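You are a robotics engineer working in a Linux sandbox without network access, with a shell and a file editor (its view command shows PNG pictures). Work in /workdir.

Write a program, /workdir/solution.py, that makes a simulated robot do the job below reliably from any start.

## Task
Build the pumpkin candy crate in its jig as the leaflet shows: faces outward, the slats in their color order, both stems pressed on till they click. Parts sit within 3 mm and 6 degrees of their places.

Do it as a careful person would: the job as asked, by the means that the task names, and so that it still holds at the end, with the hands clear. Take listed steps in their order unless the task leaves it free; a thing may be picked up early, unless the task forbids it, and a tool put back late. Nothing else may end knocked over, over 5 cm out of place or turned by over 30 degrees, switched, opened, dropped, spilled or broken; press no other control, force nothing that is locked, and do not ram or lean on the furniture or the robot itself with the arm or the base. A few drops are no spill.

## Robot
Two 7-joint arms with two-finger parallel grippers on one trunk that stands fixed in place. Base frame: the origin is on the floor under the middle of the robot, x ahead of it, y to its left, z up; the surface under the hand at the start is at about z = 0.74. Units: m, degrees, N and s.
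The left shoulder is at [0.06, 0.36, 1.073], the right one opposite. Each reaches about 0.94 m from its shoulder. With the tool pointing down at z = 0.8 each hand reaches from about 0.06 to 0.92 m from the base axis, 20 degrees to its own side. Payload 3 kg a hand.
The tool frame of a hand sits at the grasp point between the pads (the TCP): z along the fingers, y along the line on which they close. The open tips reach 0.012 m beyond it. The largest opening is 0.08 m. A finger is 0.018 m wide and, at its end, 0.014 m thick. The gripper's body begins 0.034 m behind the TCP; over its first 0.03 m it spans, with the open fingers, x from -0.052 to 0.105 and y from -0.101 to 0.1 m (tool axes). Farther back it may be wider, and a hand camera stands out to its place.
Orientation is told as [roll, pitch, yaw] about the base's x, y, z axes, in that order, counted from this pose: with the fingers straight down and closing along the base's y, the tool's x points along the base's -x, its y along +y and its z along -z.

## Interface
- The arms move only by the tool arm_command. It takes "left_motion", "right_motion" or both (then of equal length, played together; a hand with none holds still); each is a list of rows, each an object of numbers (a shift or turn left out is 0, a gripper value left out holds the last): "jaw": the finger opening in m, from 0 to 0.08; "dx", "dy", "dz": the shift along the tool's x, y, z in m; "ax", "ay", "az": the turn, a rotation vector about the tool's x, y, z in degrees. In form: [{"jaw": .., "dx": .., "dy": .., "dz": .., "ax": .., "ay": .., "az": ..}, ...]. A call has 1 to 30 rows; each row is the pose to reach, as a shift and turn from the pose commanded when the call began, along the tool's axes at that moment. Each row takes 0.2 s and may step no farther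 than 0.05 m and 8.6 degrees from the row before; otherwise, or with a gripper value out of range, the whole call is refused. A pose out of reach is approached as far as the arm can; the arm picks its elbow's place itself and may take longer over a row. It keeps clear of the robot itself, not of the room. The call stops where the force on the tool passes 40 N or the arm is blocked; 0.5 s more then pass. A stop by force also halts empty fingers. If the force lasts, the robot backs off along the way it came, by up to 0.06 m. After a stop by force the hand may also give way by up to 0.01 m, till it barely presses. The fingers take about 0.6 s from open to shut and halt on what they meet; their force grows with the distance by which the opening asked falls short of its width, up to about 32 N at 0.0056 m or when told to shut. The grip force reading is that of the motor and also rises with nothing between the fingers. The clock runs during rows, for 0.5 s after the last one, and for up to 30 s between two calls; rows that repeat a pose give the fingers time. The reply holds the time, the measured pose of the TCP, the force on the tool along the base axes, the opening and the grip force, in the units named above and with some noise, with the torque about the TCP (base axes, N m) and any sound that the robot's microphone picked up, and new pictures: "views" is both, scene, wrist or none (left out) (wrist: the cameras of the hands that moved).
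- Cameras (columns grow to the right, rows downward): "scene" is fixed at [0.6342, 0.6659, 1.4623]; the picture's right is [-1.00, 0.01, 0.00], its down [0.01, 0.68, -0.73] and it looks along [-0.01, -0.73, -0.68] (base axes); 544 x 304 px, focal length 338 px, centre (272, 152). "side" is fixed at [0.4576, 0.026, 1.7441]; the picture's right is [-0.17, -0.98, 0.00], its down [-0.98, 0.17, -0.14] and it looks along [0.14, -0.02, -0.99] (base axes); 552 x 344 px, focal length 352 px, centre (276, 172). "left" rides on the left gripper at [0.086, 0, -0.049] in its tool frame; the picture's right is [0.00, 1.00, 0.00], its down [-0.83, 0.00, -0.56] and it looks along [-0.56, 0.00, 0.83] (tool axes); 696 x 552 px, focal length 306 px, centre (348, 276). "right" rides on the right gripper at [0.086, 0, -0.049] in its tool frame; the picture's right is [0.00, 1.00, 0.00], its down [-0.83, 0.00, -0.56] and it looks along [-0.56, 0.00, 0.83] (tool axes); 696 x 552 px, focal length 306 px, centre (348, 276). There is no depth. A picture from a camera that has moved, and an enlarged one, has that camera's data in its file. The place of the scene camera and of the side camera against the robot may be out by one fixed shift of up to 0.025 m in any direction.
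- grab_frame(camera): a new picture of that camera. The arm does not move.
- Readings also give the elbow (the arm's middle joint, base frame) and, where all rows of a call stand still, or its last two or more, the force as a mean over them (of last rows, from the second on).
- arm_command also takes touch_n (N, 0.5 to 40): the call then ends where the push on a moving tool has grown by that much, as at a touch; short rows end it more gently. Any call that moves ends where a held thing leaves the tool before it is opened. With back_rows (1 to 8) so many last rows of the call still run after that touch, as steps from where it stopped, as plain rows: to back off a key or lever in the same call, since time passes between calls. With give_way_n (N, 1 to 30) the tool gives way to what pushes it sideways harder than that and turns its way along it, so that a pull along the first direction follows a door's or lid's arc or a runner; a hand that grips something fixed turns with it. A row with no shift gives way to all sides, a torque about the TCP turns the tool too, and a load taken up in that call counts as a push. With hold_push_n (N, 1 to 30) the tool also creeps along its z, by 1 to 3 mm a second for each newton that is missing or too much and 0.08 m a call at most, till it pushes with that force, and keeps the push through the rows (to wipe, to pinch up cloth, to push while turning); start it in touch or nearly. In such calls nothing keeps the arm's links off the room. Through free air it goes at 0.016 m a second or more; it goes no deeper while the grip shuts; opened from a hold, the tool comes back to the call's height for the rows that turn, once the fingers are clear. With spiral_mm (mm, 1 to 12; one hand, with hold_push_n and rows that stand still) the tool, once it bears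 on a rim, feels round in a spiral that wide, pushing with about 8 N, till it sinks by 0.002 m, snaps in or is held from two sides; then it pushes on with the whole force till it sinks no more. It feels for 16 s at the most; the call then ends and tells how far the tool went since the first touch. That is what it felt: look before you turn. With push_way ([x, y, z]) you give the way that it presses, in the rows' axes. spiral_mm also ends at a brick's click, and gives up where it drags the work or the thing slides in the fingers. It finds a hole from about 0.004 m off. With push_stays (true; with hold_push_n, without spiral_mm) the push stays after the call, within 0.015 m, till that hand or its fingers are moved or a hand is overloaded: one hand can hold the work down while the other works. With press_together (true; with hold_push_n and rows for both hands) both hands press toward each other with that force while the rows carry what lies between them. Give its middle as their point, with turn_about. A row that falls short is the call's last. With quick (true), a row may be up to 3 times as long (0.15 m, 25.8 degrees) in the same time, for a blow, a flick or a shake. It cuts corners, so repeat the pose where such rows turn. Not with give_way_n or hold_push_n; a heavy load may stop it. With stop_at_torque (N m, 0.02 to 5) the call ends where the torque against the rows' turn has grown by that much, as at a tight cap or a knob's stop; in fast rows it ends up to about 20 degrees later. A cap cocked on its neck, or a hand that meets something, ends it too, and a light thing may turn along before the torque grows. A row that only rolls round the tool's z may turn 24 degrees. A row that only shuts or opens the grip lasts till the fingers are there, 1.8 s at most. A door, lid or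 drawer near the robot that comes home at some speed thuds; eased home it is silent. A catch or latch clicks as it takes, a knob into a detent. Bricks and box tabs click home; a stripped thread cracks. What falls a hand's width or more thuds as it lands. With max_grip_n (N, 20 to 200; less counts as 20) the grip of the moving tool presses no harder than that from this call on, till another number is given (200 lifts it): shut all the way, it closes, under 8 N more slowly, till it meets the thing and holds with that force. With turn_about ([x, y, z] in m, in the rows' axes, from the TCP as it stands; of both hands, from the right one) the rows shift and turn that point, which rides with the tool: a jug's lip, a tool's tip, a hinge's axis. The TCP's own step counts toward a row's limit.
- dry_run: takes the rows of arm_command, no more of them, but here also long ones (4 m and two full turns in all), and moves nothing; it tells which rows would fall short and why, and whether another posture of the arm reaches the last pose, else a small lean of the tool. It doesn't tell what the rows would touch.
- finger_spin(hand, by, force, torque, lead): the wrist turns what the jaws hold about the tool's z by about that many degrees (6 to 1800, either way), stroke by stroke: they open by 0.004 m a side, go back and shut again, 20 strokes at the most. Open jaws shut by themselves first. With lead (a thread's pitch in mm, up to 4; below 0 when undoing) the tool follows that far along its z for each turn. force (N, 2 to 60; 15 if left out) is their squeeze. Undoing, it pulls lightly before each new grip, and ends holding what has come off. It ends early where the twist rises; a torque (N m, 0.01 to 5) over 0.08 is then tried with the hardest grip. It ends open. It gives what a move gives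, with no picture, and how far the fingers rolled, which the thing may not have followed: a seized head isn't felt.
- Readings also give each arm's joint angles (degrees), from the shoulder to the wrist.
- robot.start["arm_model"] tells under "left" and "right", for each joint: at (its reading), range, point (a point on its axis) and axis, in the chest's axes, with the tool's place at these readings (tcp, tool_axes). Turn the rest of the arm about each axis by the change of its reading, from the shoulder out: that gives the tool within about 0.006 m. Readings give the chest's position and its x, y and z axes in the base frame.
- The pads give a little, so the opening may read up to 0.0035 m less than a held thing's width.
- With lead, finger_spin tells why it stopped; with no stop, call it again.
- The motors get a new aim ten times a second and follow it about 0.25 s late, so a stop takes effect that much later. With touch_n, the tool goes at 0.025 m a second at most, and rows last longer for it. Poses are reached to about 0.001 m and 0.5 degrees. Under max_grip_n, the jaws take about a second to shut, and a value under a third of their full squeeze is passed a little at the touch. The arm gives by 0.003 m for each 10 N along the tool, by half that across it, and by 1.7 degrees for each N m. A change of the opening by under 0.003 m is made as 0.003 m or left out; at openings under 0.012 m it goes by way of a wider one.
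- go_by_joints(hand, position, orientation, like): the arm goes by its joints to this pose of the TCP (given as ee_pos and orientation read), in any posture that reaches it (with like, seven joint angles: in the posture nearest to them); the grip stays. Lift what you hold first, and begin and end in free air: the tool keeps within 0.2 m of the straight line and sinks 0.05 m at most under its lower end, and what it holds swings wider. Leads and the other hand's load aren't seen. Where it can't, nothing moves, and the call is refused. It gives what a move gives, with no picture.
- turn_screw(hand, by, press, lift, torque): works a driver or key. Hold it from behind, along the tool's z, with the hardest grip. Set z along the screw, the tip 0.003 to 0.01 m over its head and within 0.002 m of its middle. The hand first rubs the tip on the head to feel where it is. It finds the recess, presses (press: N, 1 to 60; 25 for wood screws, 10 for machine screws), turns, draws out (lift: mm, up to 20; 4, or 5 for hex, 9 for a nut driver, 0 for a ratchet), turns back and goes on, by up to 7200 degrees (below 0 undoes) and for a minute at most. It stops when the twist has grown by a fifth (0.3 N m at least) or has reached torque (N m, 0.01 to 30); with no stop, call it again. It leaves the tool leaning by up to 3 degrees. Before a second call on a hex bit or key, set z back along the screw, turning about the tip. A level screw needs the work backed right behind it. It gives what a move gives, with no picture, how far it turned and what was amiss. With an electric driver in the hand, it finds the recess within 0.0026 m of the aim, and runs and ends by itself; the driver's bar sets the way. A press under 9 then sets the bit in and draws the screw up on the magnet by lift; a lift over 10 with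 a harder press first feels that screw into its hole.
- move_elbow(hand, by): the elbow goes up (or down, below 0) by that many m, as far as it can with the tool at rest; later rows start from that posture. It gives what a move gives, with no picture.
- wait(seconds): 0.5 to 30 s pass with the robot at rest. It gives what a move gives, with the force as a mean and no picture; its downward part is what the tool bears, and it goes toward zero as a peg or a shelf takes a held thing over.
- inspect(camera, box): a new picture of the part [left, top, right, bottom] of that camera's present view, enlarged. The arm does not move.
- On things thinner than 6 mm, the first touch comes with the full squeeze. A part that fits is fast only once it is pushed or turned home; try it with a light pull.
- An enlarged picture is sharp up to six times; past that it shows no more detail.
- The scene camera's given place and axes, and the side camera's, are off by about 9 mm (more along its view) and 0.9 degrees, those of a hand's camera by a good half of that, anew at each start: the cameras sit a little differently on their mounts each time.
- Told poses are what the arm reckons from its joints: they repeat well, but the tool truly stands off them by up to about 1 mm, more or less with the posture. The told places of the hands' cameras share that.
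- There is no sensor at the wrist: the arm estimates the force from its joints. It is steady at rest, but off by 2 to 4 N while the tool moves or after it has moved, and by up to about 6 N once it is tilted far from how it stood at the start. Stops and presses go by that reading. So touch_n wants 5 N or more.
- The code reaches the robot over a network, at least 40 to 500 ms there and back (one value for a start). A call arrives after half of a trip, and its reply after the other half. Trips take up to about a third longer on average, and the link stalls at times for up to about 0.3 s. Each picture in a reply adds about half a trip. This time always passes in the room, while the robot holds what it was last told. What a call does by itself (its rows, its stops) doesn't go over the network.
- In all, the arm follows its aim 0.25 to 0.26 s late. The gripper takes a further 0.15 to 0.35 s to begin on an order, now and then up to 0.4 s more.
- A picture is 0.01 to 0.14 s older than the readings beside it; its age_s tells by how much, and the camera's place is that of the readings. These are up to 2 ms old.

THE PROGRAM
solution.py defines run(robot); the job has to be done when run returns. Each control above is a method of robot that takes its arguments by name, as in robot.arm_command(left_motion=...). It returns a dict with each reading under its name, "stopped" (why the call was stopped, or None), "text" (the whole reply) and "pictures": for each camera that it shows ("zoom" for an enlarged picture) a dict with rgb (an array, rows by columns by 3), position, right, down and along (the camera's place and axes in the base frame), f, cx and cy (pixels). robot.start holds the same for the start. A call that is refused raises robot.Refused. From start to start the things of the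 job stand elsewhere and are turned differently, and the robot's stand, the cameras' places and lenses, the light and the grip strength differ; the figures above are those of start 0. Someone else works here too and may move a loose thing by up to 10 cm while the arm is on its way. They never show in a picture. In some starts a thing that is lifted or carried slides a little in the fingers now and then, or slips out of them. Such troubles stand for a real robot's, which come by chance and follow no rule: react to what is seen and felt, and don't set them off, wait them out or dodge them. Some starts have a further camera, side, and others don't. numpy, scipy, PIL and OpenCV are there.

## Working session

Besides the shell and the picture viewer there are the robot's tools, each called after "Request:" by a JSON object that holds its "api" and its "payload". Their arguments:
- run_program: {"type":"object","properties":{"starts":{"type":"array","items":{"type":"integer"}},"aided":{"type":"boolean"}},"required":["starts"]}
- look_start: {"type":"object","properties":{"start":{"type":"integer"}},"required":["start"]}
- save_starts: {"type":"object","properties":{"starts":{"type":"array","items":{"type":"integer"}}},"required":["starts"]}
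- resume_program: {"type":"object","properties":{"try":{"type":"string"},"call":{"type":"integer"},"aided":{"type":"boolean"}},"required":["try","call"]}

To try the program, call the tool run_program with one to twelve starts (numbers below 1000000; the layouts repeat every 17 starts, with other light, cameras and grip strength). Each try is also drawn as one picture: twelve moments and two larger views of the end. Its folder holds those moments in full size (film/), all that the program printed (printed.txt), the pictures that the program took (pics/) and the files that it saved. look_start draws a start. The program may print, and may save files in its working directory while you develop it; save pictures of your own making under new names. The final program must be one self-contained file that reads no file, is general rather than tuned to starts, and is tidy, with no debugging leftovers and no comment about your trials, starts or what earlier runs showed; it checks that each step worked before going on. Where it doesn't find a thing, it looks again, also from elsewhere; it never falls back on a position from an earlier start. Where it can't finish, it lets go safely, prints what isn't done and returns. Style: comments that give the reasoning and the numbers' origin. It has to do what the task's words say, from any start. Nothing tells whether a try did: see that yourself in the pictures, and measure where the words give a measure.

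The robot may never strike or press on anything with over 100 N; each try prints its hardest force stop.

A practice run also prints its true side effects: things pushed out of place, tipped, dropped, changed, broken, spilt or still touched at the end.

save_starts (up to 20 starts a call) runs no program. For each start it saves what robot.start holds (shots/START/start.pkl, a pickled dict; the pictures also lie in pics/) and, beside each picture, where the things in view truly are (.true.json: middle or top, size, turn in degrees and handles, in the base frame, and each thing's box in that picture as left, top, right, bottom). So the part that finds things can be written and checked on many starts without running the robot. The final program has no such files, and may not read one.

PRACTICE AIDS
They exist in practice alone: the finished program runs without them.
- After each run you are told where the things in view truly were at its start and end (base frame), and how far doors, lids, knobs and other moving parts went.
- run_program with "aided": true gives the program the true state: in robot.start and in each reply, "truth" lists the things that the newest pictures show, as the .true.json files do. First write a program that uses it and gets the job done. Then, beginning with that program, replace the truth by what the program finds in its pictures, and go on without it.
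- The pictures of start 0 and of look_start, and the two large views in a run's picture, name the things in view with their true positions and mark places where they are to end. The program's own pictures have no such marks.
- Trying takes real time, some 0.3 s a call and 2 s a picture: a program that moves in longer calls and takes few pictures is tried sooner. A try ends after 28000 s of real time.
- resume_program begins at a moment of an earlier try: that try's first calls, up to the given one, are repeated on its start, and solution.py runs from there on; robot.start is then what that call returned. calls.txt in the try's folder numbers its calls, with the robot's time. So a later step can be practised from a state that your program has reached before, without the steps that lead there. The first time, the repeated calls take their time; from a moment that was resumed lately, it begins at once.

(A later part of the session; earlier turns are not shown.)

```bash
cd /workdir && wc -l src/*.py && cat src/a_geometry.py src/b_model.py
```

```text
  197 src/a_geometry.py
  190 src/b_model.py
  251 src/c_vision.py
  148 src/d_arm.py
  216 src/e_plan.py
  604 src/f_job.py
 1606 total
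"""Builds the pumpkin candy crate in its jig.

The program keeps a model of the kit and fits its edges to the hand cameras' pictures. Each part
is picked by whichever hand and grip has room, lined up over its seat under both cameras, lowered,
and looked at again before the next one is begun.

Lengths are in mm and angles in degrees. Places are in the kit's frame: its origin is the middle
of the crate floor's top, y runs along the floor toward the slat rails, and z is up.
"""
from contextlib import suppress
from dataclasses import dataclass, replace
from itertools import islice, product
from operator import attrgetter, itemgetter

import cv2
import numpy as np
from scipy.ndimage import gaussian_filter1d
from scipy.optimize import linprog
from scipy.spatial import ConvexHull
from scipy.spatial.transform import Rotation

RNG = np.random.default_rng(0)


class Trouble(Exception):
    """A step did not come out as it should."""


# ---------------------------------------------------------------- poses and shapes

def pose(x=0.0, y=0.0, z=0.0, roll=0.0, pitch=0.0, yaw=0.0):
    T = np.eye(4)
    T[:3, :3] = Rotation.from_euler('xyz', [roll, pitch, yaw], degrees=True).as_matrix()
    T[:3, 3] = x, y, z
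    return T


def nudge(v):
    """The pose (or poses) of a shift followed by a rotation vector."""
    v = np.asarray(v, float)
    T = np.tile(np.eye(4), v.shape[:-1] + (1, 1))
    T[..., :3, :3] = Rotation.from_rotvec(v[..., 3:], degrees=True).as_matrix()
    T[..., :3, 3] = v[..., :3]
    return T


def offset(A, B):
    """The shift and rotation vector that lead from pose A to pose B, in A's axes."""
    D = inv(A) @ B
    return np.r_[D[:3, 3], Rotation.from_matrix(D[:3, :3]).as_rotvec(degrees=True)]


def apart(A, B):
    """The distance and the angle between two poses."""
    return np.linalg.norm(offset(A, B).reshape(2, 3), axis=1)


def raised(T, height):
    T = T.copy()
    T[2, 3] += height
    return T


def backed(T, distance):
    """The tool's pose drawn back as steeply upward as it can go with a part between its fingers."""
    way = np.array([0, 0, 1]) - T[2, 1] * T[:3, 1]
    return pose(*distance * way / np.linalg.norm(way)) @ T


def put(T, X):
    return np.asarray(X) @ T[:3, :3].T + T[:3, 3]


def spread(poses, X):
    """The points as each of the poses puts them."""
    return np.einsum('nij,kj->nki', poses[:, :3, :3], X) + poses[:, None, :3, 3]


inv = np.linalg.inv


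class Shape:
    """A solid made of convex pieces, each given by its corners, with a point on every mm of its edges."""

    def __init__(self, *pieces, paint=-np.inf):
        self.paint, self.planes, rows = paint, [], []  # below the height of its paint it is bare
        for corners in pieces:
            hull = ConvexHull(corners)
            self.planes.append(np.unique(hull.equations.round(5), axis=0))
            for i, k in product(range(len(hull.simplices)), range(3)):
                j = hull.neighbors[i, k]
                sides = hull.equations[[i, j], :3]
                if i < j and sides[0] @ sides[1] < 0.9999:
                    a, b = corners[np.delete(hull.simplices[i], k)]
                    n = int(np.ceil(np.linalg.norm(b - a)))
                    rows += [np.r_[a + (s + 0.5) / n * (b - a), (b - a) / n, sides.ravel()] for s in range(n)]
        rows = np.array(rows)
        X, _, n1, n2 = np.split(rows, 4, axis=1)
        # Where two pieces meet flush, the solid goes on past one face only: that is no edge.
        inside = [self.distance(X + 0.3 * way) < 0 for way in (n1 - n2, n2 - n1, n1 + n2)]
        seam = (inside[0] ^ inside[1]) & ~inside[2]
        # Facets of a round surface meet at under 30 degrees; they show only as its outline.
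        sharp = (n1 * n2).sum(1) < 0.85
        self.sharp = sharp[~(seam & sharp)]
        self.points, self.steps, self.n1, self.n2 = np.split(rows[~(seam & sharp)], 4, axis=1)
        self.corners = np.vstack(pieces)
        self.low, self.high = self.corners.min(0), self.corners.max(0)
        self.bounds = np.c_[np.vstack([np.eye(3), -np.eye(3)]), np.r_[-self.high, self.low]]

    def extremes(self, n, above=-np.inf):
        """So many of its points above that height, each as far as can be from those before."""
        X = self.points[self.points[:, 2] >= above]
        chosen, gaps = [], np.full(len(X), np.inf)
        for _ in range(n):
            chosen.append(X[gaps.argmax()])
            gaps = np.minimum(gaps, np.linalg.norm(X - chosen[-1], axis=1))
        return np.array(chosen)

    def distance(self, X):
        """At least how far the points are outside the solid; below 0 inside."""
        return np.min([(X @ P[:, :3].T + P[:, 3]).max(1) for P in self.planes], axis=0)

    def meets(self, eye, X, swell):
        """At what fraction of the way from the eye to each point the solid, swollen by so much, is first met."""
        def entry(planes, A, B):
            a = A @ planes[:, :3].T + planes[:, 3] - swell
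            rate = (B - A) @ planes[:, :3].T + 1e-9
            enters = np.where(rate < 0, -a / rate, 0).max(1).clip(0)
            return np.where(enters < np.where(rate > 0, -a / rate, np.inf).min(1), enters, np.inf)

        first = entry(self.bounds, eye, X)
        if (near := first < np.inf).any():
            A, B = np.broadcast_to(eye, X.shape)[near], X[near]
            first[near] = np.min([entry(planes, A, B) for planes in self.planes], axis=0)
        return first


def box(*sizes):
    """Corners of a box; each size is a (from, to) pair, or a length about the origin."""
    return np.array(list(product(*[(-v / 2, v / 2) if np.isscalar(v) else v for v in sizes])), float)


def slab(outline, y0, y1):
    return np.array([(x, y, z) for x, z in outline for y in (y0, y1)], float)


def lathe(*rings):
    a = np.radians(np.arange(0, 360, 15))
    return np.vstack([np.c_[r * np.cos(a), r * np.sin(a), np.full(len(a), z)] for r, z in rings])


def slotted(xs, ys, zs, slots):
    """The boxes that are left of a block round its slots, each given as (x, y, half length, half width)."""
    cuts = sorted({*xs, *[x + s * l for x, _, l, _ in slots for s in (-1, 1)]})
    for strip in zip(cuts, cuts[1:]):
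        walls = [y + s * w for x, y, l, w in slots if abs(np.mean(strip) - x) < l for s in (-1, 1)]
        yield from (box(strip, span, zs) for span in np.reshape(sorted([*ys, *walls]), (-1, 2)))


def mirrored(outline):
    return outline + [(-x, z) for x, z in outline]


class Body:
    """A frame, with or without a shape, that may ride on another one."""

    def __init__(self, T, shape=None, parent=None):
        self.T, self.shape, self.parent, self.tint = T, shape, parent, None

    @property
    def world(self):
        return self.T if self.parent is None else self.parent.world @ self.T

    def ride_on(self, parent):
        self.T, self.parent = self.world if parent is None else inv(parent.world) @ self.world, parent

    def meets(self, eye, X, swell=0.0):
        back = inv(self.world)
        return self.shape.meets(put(back, eye), put(back, X), swell)


def clearance(these, those, enough=30.0):
    """The narrowest gap between two sets of bodies. Convex solids first meet at an edge of one of them."""
    gap = enough
    for a, b in product(these, those):
        D = inv(b.world) @ a.world
        for T, probe, solid in ((D, a.shape, b.shape), (inv(D), b.shape, a.shape)):
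            C = put(T, probe.corners)
            if np.maximum(C.min(0) - solid.high, solid.low - C.max(0)).max() > gap:
                break
            X = put(T, probe.points[::3])
            X = X[np.maximum(X - solid.high, solid.low - X).max(1) < gap]
            if len(X):
                gap = min(gap, solid.distance(X).min())
    return gap


# ---------------------------------------------------------------- the kit and the hands
# Sizes are measured from calibrated close-up pictures, to about 0.3 mm where parts mate.

DOWN = pose(pitch=180)  # the tool with its fingers straight down, closing along y
BOARD_Z, TABLE_Z = -20, -29
AHEAD = np.array([750, 0, 769])  # in the robot's frame: amid its work space, as high as the floor's top

# The floor and the rack each have a mortise for each end and a slot for each divider.
MORTISE, SLOT = (30.5, 10.5), (25.4, 3.4)
FLOOR = Shape(*slotted((-62, 62), (-105, 105), (BOARD_Z, 0),
                       [(0, s * y, *size) for y, size in ((82, MORTISE), (24, SLOT)) for s in (-1, 1)]))
RACK = Shape(*slotted((-190, 70), (-304.5, -160.5), (BOARD_Z, -2),
                      [(x, y, *size) for x, size in ((15, MORTISE), (-145, SLOT)) for y in (-190, -275)]))
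BOARD = Shape(box((-210, 110), 660, (TABLE_Z, BOARD_Z)))
CLEATS = Shape(*[cleat * (s, s, 1) for s in (-1, 1)
                 for cleat in (box((62.5, 76.5), 164, (BOARD_Z, -8)), box(86, (105.5, 119.5), (BOARD_Z, -8)))])
# The slats wait on edge in two notched rails, the dowel in two forks, and the stems in two blocks.
NOTCHES = np.arange(-175, 36, 42)
TEETH = np.reshape(sorted([-196, *NOTCHES - 3.4, *NOTCHES + 3.4, 56]), (-1, 2))
RAILS = Shape(*[box(xs, (y - 9, y + 9), zs) for y in (179, 291)
                for xs, zs in [((-196, 56), (BOARD_Z, -17))] + [(tooth, (-17, -7)) for tooth in TEETH]])
RESTS = Shape(*[box((a, b), (y - 7, y + 7), (BOARD_Z, top)) for y in (-50, 50)
                for a, b, top in ((-172, -162.4, -3), (-162.4, -149.6, -10), (-149.6, -140, -3))],
              *[box((-167, -143), (y - 12, y + 12), (BOARD_Z, -7)) for y in (-122, 122)])
CRATE = Shape(box(150, 184, (0, 112)))  # the room that the finished crate takes up
TABLE = Shape(box((-330, 400), 1400, (TABLE_Z - 30, TABLE_Z)))

# An end stands on its shoulder with its face toward +y. Its back has two grooves for the slats
# and a notch for the dowel, all 9 deep; its top has the stem's hole.
PUMPKIN = [(58, 0), (69, 26), (73.4, 39.5), (74.8, 54), (72.8, 70), (67.5, 82.5), (59.7, 93.8), (51.4, 101),
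           (44.6, 106), (34, 110), (20, 112), (6.4, 112)]
END = Shape(slab(mirrored(PUMPKIN), -1, 10), box(60, 20, (-15, 0)), box(12.8, (-10, -1), (0, 98.5)),
            *[slab([(s * x, z) for x, z in piece], -10, -1) for s in (-1, 1)
              for piece in (PUMPKIN[:8] + [(51.4, 0)], PUMPKIN[8:] + [(6.4, 0), (44.6, 0)])])
STEM_HOLE = pose(0, 4.5, 112)
SLAT = Shape(np.vstack([box(160, 6, 24), box(158, 4, 26)]))
DIVIDER = Shape(slab(mirrored([(42.5, 0), (42.5, 63), (35.5, 70)]), -3, 3), box(50, 6, (-15, 0)), paint=-0.1)
DOWEL = Shape(lathe((5, -80), (6, -79), (6, 79), (5, 80))[:, [2, 1, 0]])
STEM = Shape(lathe((2.2, -10), (3, -9), (3, 0)), lathe((13, 0), (13, 3), (8.5, 6)),
             lathe((8.5, 6), (7.5, 26), (6, 28)), paint=-0.1)
LYING = pose(z=13.3, pitch=103, yaw=180)  # a stem at rest on the rims of its flange and top

# The paints and woods, as the logarithms of red over green and of blue over green.
TINTS = {'end': (0.64, -0.62), 'divider': (0.12, -0.18), 'dowel': (0.21, -0.37), 'stem': (-0.18, -0.5),
         'black slat': (0.14, -0.15), 'green slat': (-0.15, -0.52), 'purple slat': (0.31, 0.26)}

# The hand in its tool frame: the palm, one finger, and what rides on the palm and behind it.
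PALM = Shape(box(38, 202, (-105, -35)))
FINGER = Shape(np.vstack([box(18, (0, 14), (11, 12)), box(21, (0, 25), (-35, -20))]))
WRIST = Shape(box((-52, -19), 32, (-80, -45)),
              slab([(71, -63), (97, -50), (109, -69), (85, -82)], -15, 15),
              slab([(19, -93), (19, -101), (80, -69), (80, -77)], -6, 6),
              lathe((31, -92), (31, -108)), lathe((44, -108), (60, -125), (60, -260)))
MOUNT = pose(86, 0, -49, roll=-34.2, yaw=90)  # the hand camera, before it is calibrated


@dataclass(eq=False)
class Grip:
    """A way to hold a part: the tool's pose on it, the width between the pads, and how unwelcome it is."""
    T: np.ndarray
    width: float
    cost: float = 0.0
    true: bool = True  # whether the part keeps its pose as the pads close on it
    gap: float = 7  # on each side of the part, as the fingers go past it

    @property
    def opening(self):
        return min(self.width + 2 * self.gap, 80)


def grips(width, spots, tilts, frame=np.eye(4), true=True):
    """Grips that close along the frame's y at the (x, z, cost) spots, with the camera on either side."""
    return [Grip(frame @ pose(x, 0, z, pitch=tilt) @ pose(yaw=yaw) @ DOWN, width, cost + 0.1 * abs(tilt), true)
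            for (x, z, cost), tilt, yaw in product(spots, tilts, (0, 180))]


def stem_grips(frame):
    """Grips on a fallen stem, closing along this frame's y. It is stubby enough for the pads to span it any way."""
    y, slant = put(inv(frame), STEM.corners)[:, 1], np.degrees(np.arcsin(min(abs(frame[2, 1]), 1)))
    frame, cost = frame @ pose(y=(y.min() + y.max()) / 2), slant / 15
    by_the_tips = [grips(np.ptp(y), [(x, 5.5, cost + 4)], [7.5 * x], frame, False) for x in (-6, 6)]  # for a far reach
    return sum(by_the_tips, grips(np.ptp(y), [(0, z, cost + z / 8) for z in (2.5, 5.5, 10)], range(-45, 46, 15), frame, slant < 1))


def rim_grips(shape, width):
    """Grips on a fallen plate's two faces, at whichever part of its rim stands out."""
    found = []
    for angle in range(45, 316, 45):
        frame = pose(z=(shape.low + shape.high)[2] / 2, pitch=angle)
        X = put(inv(frame), shape.corners)
        x, _, z = X[X[:, 2] > X[:, 2].max() - 1].mean(0)
        found += grips(width, [(x, z - 12, 10), (x, z, 14)], (0, -20, 20, -40, 40), frame)
    return found


def flat_grips(width, spot, heights):
    """Grips for a plate that lies on either face, across a spot at which it is narrow enough for the jaws."""
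    return [grip for roll, z in product((90, -90), heights)
            for grip in grips(width, [(0, z, 10 + z / 2)], range(-60, 61, 15), spot @ pose(roll=roll) @ pose(yaw=90))]


@dataclass
class Kind:
    name: str
    shape: Shape
    grips: list
    turns: list  # the turns after which the part is the same as before
    doubles: list  # sets of turns after which it only looks much the same
    axis: int = None  # of a round part


def wheeled(height, *angles):
    """Turns of a part in its own plane, about the point at this height."""
    return [pose(z=height, pitch=angle) @ pose(z=-height) for angle in angles]


TENON = pose(z=-11.5)
HALF_TURN = [pose(), pose(yaw=180)]
TILTS = (0, -10, 10, -20, 20, -30, 30)
KINDS = {kind.name: kind for kind in (
    Kind('end', END, grips(20, [(0, 89, 0), (0, 93, 2), (0, 99, 5)], TILTS + (-40, 40))
         + rim_grips(END, 20) + flat_grips(60, TENON, (3, 6, 11)), [pose()], [wheeled(56, 180)]),
    # The hand follows a slat down between the ends only if its camera hangs out over one of them.
    # One that lies flat is taken by its edges, off its middle, which leaves room for the other hand.
    Kind('slat', SLAT, grips(6, [(x, z, x / 20 + z - 9) for x in (0, 20, 32, 41, 47) for z in (9, 12)], range(-20, 21, 5))
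         + grips(6, [(68, 9, 8), (68, 15, 12)], range(-45, 46, 15)) + grips(6, [(70, 0, 8), (79, 0, 12)], (60, 75, 90))
         + grips(26, [(x, z, 8 + abs(x - 50) / 10 + z / 2) for x in (0, 25, 50, 72) for z in (5, 10, 13)], range(-60, 61, 15), pose(roll=90)),
         HALF_TURN + [pose(roll=180), pose(pitch=180)], []),
    # The palm cannot sink below the ends' tops, so a divider is held by its rim.
    Kind('divider', DIVIDER, grips(6, [(x, 73, x / 20) for x in (0, 12, 22)], TILTS[:5])
         + rim_grips(DIVIDER, 6) + flat_grips(50, TENON, (5, 10, 13))
         + flat_grips(70, pose(36, 0, 35, pitch=90), (5, 10, 13)),
         HALF_TURN, [wheeled(27.5, 90, 180, 270), wheeled(35, 180)]),
    Kind('dowel', DOWEL, grips(12, [(x, z, x / 10 + z - 1) for x in (0, 25, 50, 68) for z in (1, 7.5)], TILTS)
         + grips(12, [(70, z, 12) for z in (3, 7.5)], (-60, -45, 45, 60)), HALF_TURN, [], 0),
    # A hand that leans on a lying stem can stand it up; any other grip only serves to lay it elsewhere.
    Kind('stem', STEM, grips(23, [(0, 21, 0)], TILTS[:3]) + grips(25, [(0, 19, 3)], (-20, -32, -45)) + grips(25, [(-6, 17, 0)], (-58, -66)) + stem_grips(inv(LYING) @ pose(-10, 0, 11)),
         [pose(yaw=a) for a in range(0, 360, 30)], [], 2))}


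RACK_PLAY = (1, 1, 0.3, 0.5, 0.5, 1)
LOOSE_PLAY = (1.5, 1.5, 1.5, 3, 3, 3)
REST_PLAY = (1.5, 1.5, 0.2, 0.3, 0.3, 3)


class Part(Body):
    def __init__(self, kind, *homes):
        """homes are the slots in which it may wait. A stem may lie anywhere, so it begins as lost."""
        self.kind, self.homes, self.lost = KINDS[kind], homes, kind == 'stem'
        super().__init__(None if self.lost else homes[0], self.kind.shape)
        self.middle = self.shape.extremes(60, self.shape.paint).mean(0)
        self.size = (self.shape.high - self.shape.low).max()
        self.failed = []  # the tool's poses at which the fingers did not get hold of it
        self.play = LOOSE_PLAY if self.lost else RACK_PLAY
        self.call(kind)

    def call(self, name):
        self.name, self.tint = name, TINTS.get(name)

    def level(self):
        """Rolls the model of a round part about its axis, till its y lies level as its grips expect."""
        k, R = self.kind.axis, self.T[:3, :3]
        if k is not None and abs(R[2, k]) < 0.99:
            y = np.cross((0, 0, 1), R[:, k])
            self.T[:3, :3] = Rotation.align_vectors([R[:, k], y], np.eye(3)[[k, 1]])[0].as_matrix()

    def rest(self, bodies):
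        """Lets the model sink, and tip by up to 8 degrees, till its middle is as low as the bodies under it allow."""
        X, middle = put(self.T, self.shape.points[::2]), put(self.T, self.middle)
        over = X + (0, 0, 5)
        room = np.min([body.meets(over, over - (0, 0, 1)) for body in bodies], axis=0).clip(0, 200) - 5
        lift = np.c_[np.ones(len(X)), np.radians(np.cross(X - middle, (0, 0, 1))[:, :2])]
        free = room > -4.9  # the others lie against a wall
        z, *tip = linprog((1, 0, 0), -lift[free], room[free], bounds=[(-8, 20), (-8, 8), (-8, 8)]).x
        self.T = nudge([*middle + (0, 0, z), *tip, 0]) @ pose(*-middle) @ self.T

    def miss(self, goal):
        """How far the corners that go in first, the lowest ones, are from where they would be at the goal."""
        there = put(goal, self.shape.corners)
        return (put(self.world, self.shape.corners) - there)[there[:, 2] < there[:, 2].min() + 1.5]

    def near(self, T, distance):
        return np.linalg.norm(put(T, self.middle) - put(self.world, self.middle)) < distance

    def sits(self, goal):
        """Whether it is at the goal in any of its turns, with something in hand on the task's 3 mm and 6 degrees."""
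        middle = pose(*self.middle)
        return any((apart(self.world @ middle, goal @ turn @ middle) < (2.6, 5)).all() for turn in self.kind.turns)
```

```bash
cd /workdir && cat src/d_arm.py src/e_plan.py
```

```text
# ---------------------------------------------------------------- the arms

def hand(tool, opening):
    """The bodies of a hand on this frame: two fingers, the palm, the wrist."""
    return [Body(pose(yaw=yaw) @ pose(y=opening / 2), FINGER, tool) for yaw in (0, 180)] + [
        Body(np.eye(4), shape, tool) for shape in (PALM, WRIST)]


def aimed(target, heading, slope, distance):
    """The tool's pose whose camera looks at the target from so far, toward the heading and down the slope."""
    camera = pose(*target, yaw=heading) @ pose(pitch=slope - 55.8) @ DOWN @ pose(roll=-34.2, yaw=90)
    return camera @ pose(z=-distance) @ inv(MOUNT)


class Arm:
    """One arm with its hand and camera. Every move is reckoned from where the tool was last seen to be."""

    def __init__(self, robot, side, stand):
        self.robot, self.side, self.stand = robot, side, stand
        self.sign = 1 if side == 'left' else -1
        start = robot.start
        shoulder = np.array(start['chest position']) + start['arm_model'][side]['point'][0] @ np.array(start['chest axes'])
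        self.shoulder = 1000 * shoulder - AHEAD
        self.lens, self.mount = start['pictures'][side], Body(MOUNT)
        self.tool, self.load, self.grip, self.clicks = Body(np.eye(4)), None, None, 0
        self.note(start)

    def note(self, reply):
        """Takes in a reply's readings. The tool rides on the told pose, offset by what the pictures last showed."""
        self.position, self.orientation, self.joints = (reply[f'{self.side}_{key}'] for key in ('ee_pos', 'orientation', 'joint angles'))
        told = pose(*(1000 * np.array(self.position) - AHEAD), *self.orientation) @ DOWN
        self.tool = Body(self.tool.T, parent=Body(told, parent=self.stand))
        self.opening = 1000 * reply[self.side + '_gripper_width']
        self.force = np.array(reply.get(self.side + '_mean force', reply[self.side + '_contact_force']))
        self.clicks += 'snap' in str(reply.get('heard'))
        if self.load:
            self.load.parent = self.tool

    def hand(self):
        return hand(self.tool, self.opening)

    def slack(self, T):
        """How much farther the arm could stretch with the tool at T.

        By the arm model the last joint crosses 207 behind the TCP, the wrist lies 88 beside
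        that, and the arm is 719 long from shoulder to wrist.
        """
        x, y, z = put(inv(T) @ self.stand.T, self.shoulder)
        return 719 - np.hypot(np.hypot(x, y) - 88, z + 207)

    def lean_and_yaw(self, T):
        """Splits the tool's orientation into a lean off the vertical and a yaw on the last joint's range."""
        x, y, z = T[:3, 2]
        lean = np.array([y, -x, 0]) * np.degrees(np.arctan2(np.hypot(x, y), -z)) / (np.hypot(x, y) + 1e-12)
        level = nudge(np.r_[0, 0, 0, -lean]) @ T @ DOWN
        x, y, _ = T[:3, 3] - put(self.stand.T, self.shoulder)
        # The last joint stands mid-range with the hand turned 45 inward of the arm's heading.
        middle = np.degrees(np.arctan2(y, x)) - 45 * self.sign
        turned = (np.degrees(np.arctan2(level[1, 0], level[0, 0])) - middle + 180) % 360 - 180
        return lean, middle + turned, abs(turned)

    def line(self, A, B, step=40, turn=8):
        """The poses on the straight way from A to B, no more than a step and a turn apart."""
        a, b = (np.r_[T[:3, 3], lean, yaw] for T in (A, B) for lean, yaw, _ in [self.lean_and_yaw(T)])
        angle = np.linalg.norm((b - a)[3:6]) + abs((b - a)[6])
        n = int(np.ceil(max(np.linalg.norm((b - a)[:3]) / step, angle / turn, 1e-3)))
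        return [nudge(v[:6]) @ pose(yaw=v[6]) @ DOWN for v in np.linspace(a, b, n + 1)[1:]]

    def rows(self, start, poses, jaw=None):
        rows = [dict(zip(('dx', 'dy', 'dz', 'ax', 'ay', 'az'), (offset(start, T) / [1e3, 1e3, 1e3, 1, 1, 1]).tolist()))
                for T in poses]
        return {self.side + '_motion': rows if jaw is None else [dict(row, jaw=jaw / 1000) for row in rows]}

    def reaches(self, *poses):
        """Asks the robot whether the arm could pass through these poses in turn."""
        way = [T for A, B in zip((self.tool.world,) + poses, poses) for T in self.line(A, B, 400, 60)]
        return not any('fall short' in key for key in self.robot.dry_run(**self.rows(self.tool.world, way[:30])))

    def follow(self, poses, jaw=None, touch=None):
        """Runs through the poses and lets the arm settle. Tells whether a touch of so many N cut that short."""
        poses = [self.tool.world] + poses + poses[-1:] * 3
        guard = {'touch_n': touch} if touch else {}
        for i in range(0, len(poses) - 1, 22):  # 22 rows keep a call's turn under half a circle
            reply = self.robot.arm_command(**self.rows(poses[i], poses[i + 1:i + 23], jaw), **guard)
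            self.note(reply)
            stopped = reply['stopped'] or ''
            if self.load and ('left the tool' in stopped or self.opening < 2):
                self.load.lost = True
                self.unload()
                raise Trouble('it slipped from the fingers')
            if touch and 'as was asked' in stopped:
                return True
            short = any('out of reach' in key for key in reply) and (apart(self.tool.world, poses[-1]) > 4).any()
            if stopped or short:
                raise Trouble(f'the {self.side} arm did not get there: {stopped or "out of reach"}')
        return False

    def move(self, T, step=20, **options):
        return self.follow(self.line(self.tool.world, T, step), **options)

    def set_jaws(self, opening):
        self.follow([self.tool.world] * 2, jaw=opening)

    def straighten(self):
        """The first and third joints creep against each other from move to move. This unwinds them before one stops."""
        if abs(self.joints[2]) > 15:
            with suppress(self.robot.Refused):
                like = np.multiply(self.joints, (0, 1, 0, 1, 0, 1, 1)).tolist()
                self.note(self.robot.go_by_joints(hand=self.side, position=self.position, orientation=self.orientation, like=like))

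    def unload(self):
        if self.load:
            self.load.ride_on(None)
        self.load = None

    def travel(self, goal, obstacles, jaw=None, land=True):
        """Goes up, across and, if it is to land, down to the goal; no higher than keeps it 12 mm from everything."""
        start, ghost = self.tool.world, Body(np.eye(4))
        moving = hand(ghost, max(self.opening, jaw or 0))
        slack = min(3, self.slack(start), self.slack(goal)) - 1
        if self.load:
            moving.append(Body(self.load.T, self.load.shape, ghost))

        def free(T):
            ghost.T = T
            return self.slack(T) > slack and clearance(moving, obstacles, 12) >= 12

        for back, top in product((0, 80, 160), np.arange(min(start[2, 3], goal[2, 3]), 420, 15)):
            corners = [raised(T, max(0, top - T[2, 3])) for T in (start, goal)]
            if back:  # a way round, nearer to the robot
                corners[1:1] = [pose(x=-back) @ T for T in corners]
            legs = list(zip([start] + corners, corners + [goal]))
            if all(map(free, corners)) and all(free(T) for A, B in legs[1:-1] for T in self.line(A, B, 15)):
                step = 20 if self.load else 40
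                self.follow([T for A, B in (legs if land else legs[:-1]) for T in self.line(A, B, step)], jaw)
                return
        raise Trouble(f'there is no free way for the {self.side} hand')

    def picture(self, points, hands):
        """A picture enlarged to the points, up to the six times that stay sharp."""
        whole = View(self.lens, self.tool, self.mount, [])
        uv = whole.pixels(points).clip(0, whole.size)
        size = whole.size * np.clip((np.ptp(uv, axis=0) / whole.size).max(), 1 / 6, 1)
        corner = ((uv.min(0) + uv.max(0) - size) / 2).clip(0, whole.size - size)
        reply = self.robot.inspect(camera=self.side, box=[round(v) for v in np.r_[corner, corner + size]])
        return View(reply['pictures']['zoom'], self.tool, self.mount, hands)


# ---------------------------------------------------------------- choosing a hand and a grip

@dataclass(eq=False)
class Seat:
    """Where a part belongs, and some heights above that."""
    where: callable
    clear: float  # from here up it is free of everything
    entry: float  # here it begins to mate
    drops: tuple = (0,)  # here it may be let go, if the hand has no room to follow it all the way
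    lead: tuple = None  # from the seat to where the part is lifted, so that it is carried low and not over the crate
    cost: float = 0.0
    turns: list = None  # in which the part may sit there, if not in all of its own


@dataclass
class Plan:
    """A hand that takes a part at its starting pose, and may bring it to a seat."""
    arm: Arm
    grip: Grip
    start: np.ndarray
    cost: float
    seat: Seat = None
    turn: np.ndarray = None
    drop: float = 0.0
    giver: Arm = None  # the hand that it is taken from

    def goal(self, height=0.0):
        return raised(self.seat.where() @ self.turn, height)


def strain(arm, T):
    """A cost for working at T: near full stretch, near the last joint's stops or leaning far, the arm is less exact."""
    if T[2, 2] > -0.3 or arm.sign * T[1, 3] < -240:  # beyond that the other hand is parked
        return np.inf
    slack, turned = min(arm.slack(T), arm.slack(raised(T, 90))), arm.lean_and_yaw(T)[2]
    if slack < 2 or turned > 155:
        return np.inf
    return 0.25 * max(0, 30 - slack) + 0.05 * max(0, turned - 110) + 25 * max(0, T[2, 2] + 0.65)


def meeting(giver, held, taken, swing):
    """The pose for a part between two hands with these grips: before the robot, each hand leaning to its own side."""
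    a, b = held[:3, 2], taken[:3, 2]
    down = a + b + 1e-6
    across = put(taken, (0, 0, -200)) - put(held, (0, 0, -200))  # from wrist to wrist
    ahead = np.cross(down, across) * -giver.sign + 1e-6
    axes = np.array([ahead, np.cross(ahead, down), -down])
    T = np.eye(4)
    T[:3, :3] = axes / np.linalg.norm(axes, axis=1, keepdims=True)
    return pose(*put(giver.stand.T, (-170, 0, 150)), yaw=swing) @ T @ pose(*-(held + taken)[:3, 3] / 2)


def meetings(giver, held, takers):
    """The plans for those of the (arm, grip) pairs that are not the giver's to take a part from it."""
    for (taker, grip), swing in product(takers, (0, -35, 35)):
        if taker is not giver and held.T[:3, 2] @ grip.T[:3, 2] > -0.8:  # else neither could point downward
            T = meeting(giver, held.T, grip.T, swing)
            if (cost := grip.cost + abs(swing) / 10 + strain(giver, T @ held.T) + strain(taker, T @ grip.T)) < np.inf:
                yield Plan(taker, grip, T, cost, giver=giver)


def squeeze(held, plan):
    """A cost for the lack of room between two hands, as one comes for the part and the other withdraws."""
    given, taken, gap = plan.start @ held.T, plan.start @ plan.grip.T, 20
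    for A, B in [(given @ pose(z=-d), taken) for d in (0, 25, 50)] + [(given, backed(taken, d)) for d in (20, 40, 60)]:
        gap = clearance(hand(Body(A), held.opening), hand(Body(B), plan.grip.opening), gap)
        if gap < 5:
            return np.inf
    return (20 - gap) / 3


class Planner:
    """Finds the cheapest way to move one part among the given bodies. The costs only rank the ways."""

    def __init__(self, part, bodies, gap=Grip.gap):
        self.part, self.bodies = part, bodies
        self.grips = [replace(grip, T=turn @ grip.T, gap=gap) for grip, turn in product(part.kind.grips, part.kind.turns)]
        if part.kind.name == 'stem':
            for yaw, roll in product(range(0, 180, 15), (0, -20, 20)):
                frame = inv(part.world) @ pose(*put(part.world, part.middle), roll=roll, yaw=yaw)
                self.grips += [replace(grip, gap=gap, cost=grip.cost + 1 + abs(roll) / 4, true=False) for grip in stem_grips(frame)]

    def worth_trying(self, T):
        """A round part can always be met level from its sides. What has failed once is not tried again."""
        level = self.part.kind.axis is None or abs(T[2, 1]) < 0.35
        return level and not any((apart(T, failed) < (8, 20)).all() for failed in self.part.failed)

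    def crowding(self, grip, T):
        """A cost for the lack of room for a hand that takes or leaves the part at T."""
        ghost, bodies, gap = Body(np.eye(4)), self.bodies + [Body(T, self.part.shape)], 5
        if clearance(hand(Body(T @ grip.T), grip.width)[:2], self.bodies, 1) < 0:  # the fingers would shut on something else
            return np.inf
        moving = hand(ghost, grip.opening)
        for distance in (0, 15, 35, 60, 90):
            ghost.T = backed(T @ grip.T, distance)
            gap = clearance(moving, bodies, gap)
            if gap <= 0:
                return np.inf
        return 1.5 * (5 - gap)

    def takings(self, arms):
        """The plans that only take the part from where it is."""
        grips = [grip for grip in self.grips if self.worth_trying(self.part.world @ grip.T)]
        return [Plan(arm, grip, self.part.world, cost) for arm, grip in product(arms, grips)
                if (cost := grip.cost + strain(arm, self.part.world @ grip.T)) < np.inf]

    def placings(self, plan, seats):
        """The plans that carry this one on to a seat."""
        arm, here = plan.arm, plan.start @ plan.grip.T
        seats = [seat for seat in seats if plan.grip.true or not seat.entry]
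        for seat, turn in [(seat, turn) for seat in seats for turn in seat.turns or self.part.kind.turns]:
            there = seat.where() @ turn @ plan.grip.T
            if (cost := plan.cost + seat.cost + strain(arm, there)) < np.inf:
                spin = abs(arm.lean_and_yaw(here)[1] - arm.lean_and_yaw(there)[1])
                cost += 0.03 * spin + 0.003 * apart(here, there)[0]
                yield from (replace(plan, cost=cost + 0.75 * drop, seat=seat, turn=turn, drop=drop) for drop in seat.drops)

    def cheapest(self, plans, room, seats=None, finishers=None):
        """The best of the plans, once room and reach are checked; room gives the cost of taking the part by a plan.

        With seats, it has to go on to one of them. With finishers, one of those has to be able to take over.
        """
        best, limit, known = None, np.inf, {}
        ways = [(way, plan) for plan in plans for way in ([plan] if seats is None else self.placings(plan, seats))]
        for way, plan in sorted(ways, key=lambda pair: pair[0].cost):
            if way.cost >= limit:
                break
            if id(plan) not in known:
                known[id(plan)] = room(plan)
            here = way.start @ way.grip.T
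            cost, poses = way.cost + known[id(plan)], [] if way.arm.load else [backed(here, 60), here, raised(here, 40)]
            if cost < limit and seats:
                cost += self.crowding(way.grip, way.goal(way.drop))
                poses += [way.goal(height) @ way.grip.T for height in (way.seat.clear + 15, way.drop)]
            if (cost < limit and (finishers is None or self.passes_on(way, finishers)) and way.arm.reaches(*poses)
                    and (not way.giver or way.giver.reaches(way.start @ inv(self.part.T)))):
                best, limit = replace(way, cost=cost), cost
        return best

    def fetch(self, arms, seats=None, finishers=None):
        """The plan to take the part from where it lies."""
        return self.cheapest(self.takings(arms), lambda plan: self.crowding(plan.grip, plan.start), seats, finishers)

    def place(self, arm, seats):
        """The plan for the hand that holds the part, as it really sits in the fingers."""
        held = replace(arm.grip, T=inv(self.part.T))
        return self.cheapest([Plan(arm, held, self.part.world, 0)], lambda plan: 0, seats)

    def relay(self, giver, taker, seats=None, finishers=None):
        """The plan for the other hand to take the part over in the air."""
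        held = replace(giver.grip, T=inv(self.part.T))

        def room(plan):
            cost = squeeze(held, plan)
            return cost + self.crowding(plan.grip, plan.start) if cost < np.inf else cost

        return self.cheapest(meetings(giver, held, product([taker], self.grips)), room, seats, finishers)

    def finishers(self, arms, seats):
        """Up to twelve grips of each hand with which it could seat the part, in each of the part's turns."""
        found = []
        for arm in arms:
            ways = [way for grip in self.part.kind.grips for way in self.placings(Plan(arm, grip, np.eye(4), grip.cost), seats)
                    if way.drop == max(way.seat.drops)]
            roomy = (way for way in sorted(ways, key=attrgetter('cost')) if self.crowding(way.grip, way.goal(way.drop)) < np.inf)
            found += [(arm, replace(way.grip, T=turn @ way.grip.T)) for way in islice(roomy, 12) for turn in self.part.kind.turns]
        return found

    def passes_on(self, plan, finishers):
        return any(squeeze(plan.grip, relay) < 4 for relay in meetings(plan.arm, plan.grip, finishers))

    def pushers(self, way):
        """Poses for shut fingertips 4 mm behind the part's tail, upright or leaning."""
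        middle, X = put(self.part.T, self.part.middle), put(self.part.T, self.part.shape.points)
        in_line = X[np.abs((X - middle) @ np.cross(way, (0, 0, 1))) < 14]  # with the tips, as they push at its middle
        tail = in_line[in_line @ way < (in_line @ way).min() + 3]
        back = middle + way * ((tail @ way).min() - middle @ way)
        heading = np.degrees(np.arctan2(way[1], way[0]))
        for yaw, roll, pitch in product(range(0, 360, 90), (0, -15, 15, -30, 30, -45, 45), (0, -20, 20)):
            R = pose(roll=roll, pitch=pitch, yaw=heading) @ pose(yaw=yaw) @ DOWN
            tips = put(R, box(18, 31, (6, 12)))
            centre = tips.mean(0) - way * (tips.mean(0) @ way)
            yield pose(*(back - centre - way * (4 + (tips @ way).max()))[:2], tail[:, 2].min() + 1.5 - tips[:, 2].min()) @ R

    def shove(self, arms):
        """A push that slides a hemmed-in part to where it can be taken: the arm, its pose before the push, and the shift."""
        part, start, best = self.part, self.part.T, (np.inf, None)
        X = put(start, part.shape.corners)

        def room(T):
            return clearance([Body(raised(T, 1.5), part.shape)], self.bodies, 1)

        axes = np.vstack([start[:3, :3].T, np.eye(3)])  # along the part, or along the crate's walls
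        for axis in np.vstack([axes, -axes]):
            way = axis * (1, 1, 0) / (np.hypot(*axis[:2]) + 1e-9)
            if abs(axis[2]) > 0.5 or np.ptp(X @ way) < np.ptp(X[:, 2]) + 2 and part.kind.name != 'stem':  # it would roll off
                continue
            pushers = [(arm, T) for T, arm in product(self.pushers(way), arms) if self.crowding(Grip(inv(start) @ T, 0, gap=0), start) < np.inf]
            plans = [None]
            for distance in range(10, 131, 10):
                end, shift = pose(*way * distance) @ start, pose(*way * (distance - 5 + 4))
                pushers = [(arm, T) for arm, T in pushers if strain(arm, T) + strain(arm, shift @ T) < np.inf
                           and clearance(hand(Body(shift @ T), 0), self.bodies, 1) > 0]
                if not pushers or room(end) < -3 or put(end, part.middle)[0] < -240:
                    break
                part.T = end
                plans.append(self.fetch(arms))
                part.T = start
                # The push ends between two places where it can be taken. If there are none, a long one changes most.
                cost = max(plan.cost for plan in plans[-2:]) + distance / 15 if all(plans[-2:]) else 200 - distance
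                arm, T = min(pushers, key=lambda pusher: strain(*pusher) + 20 * pusher[1][2, 2])
                if cost < best[0] and arm.reaches(T, shift @ T):
                    best = cost, (arm, T, shift)
        return best[1]
```

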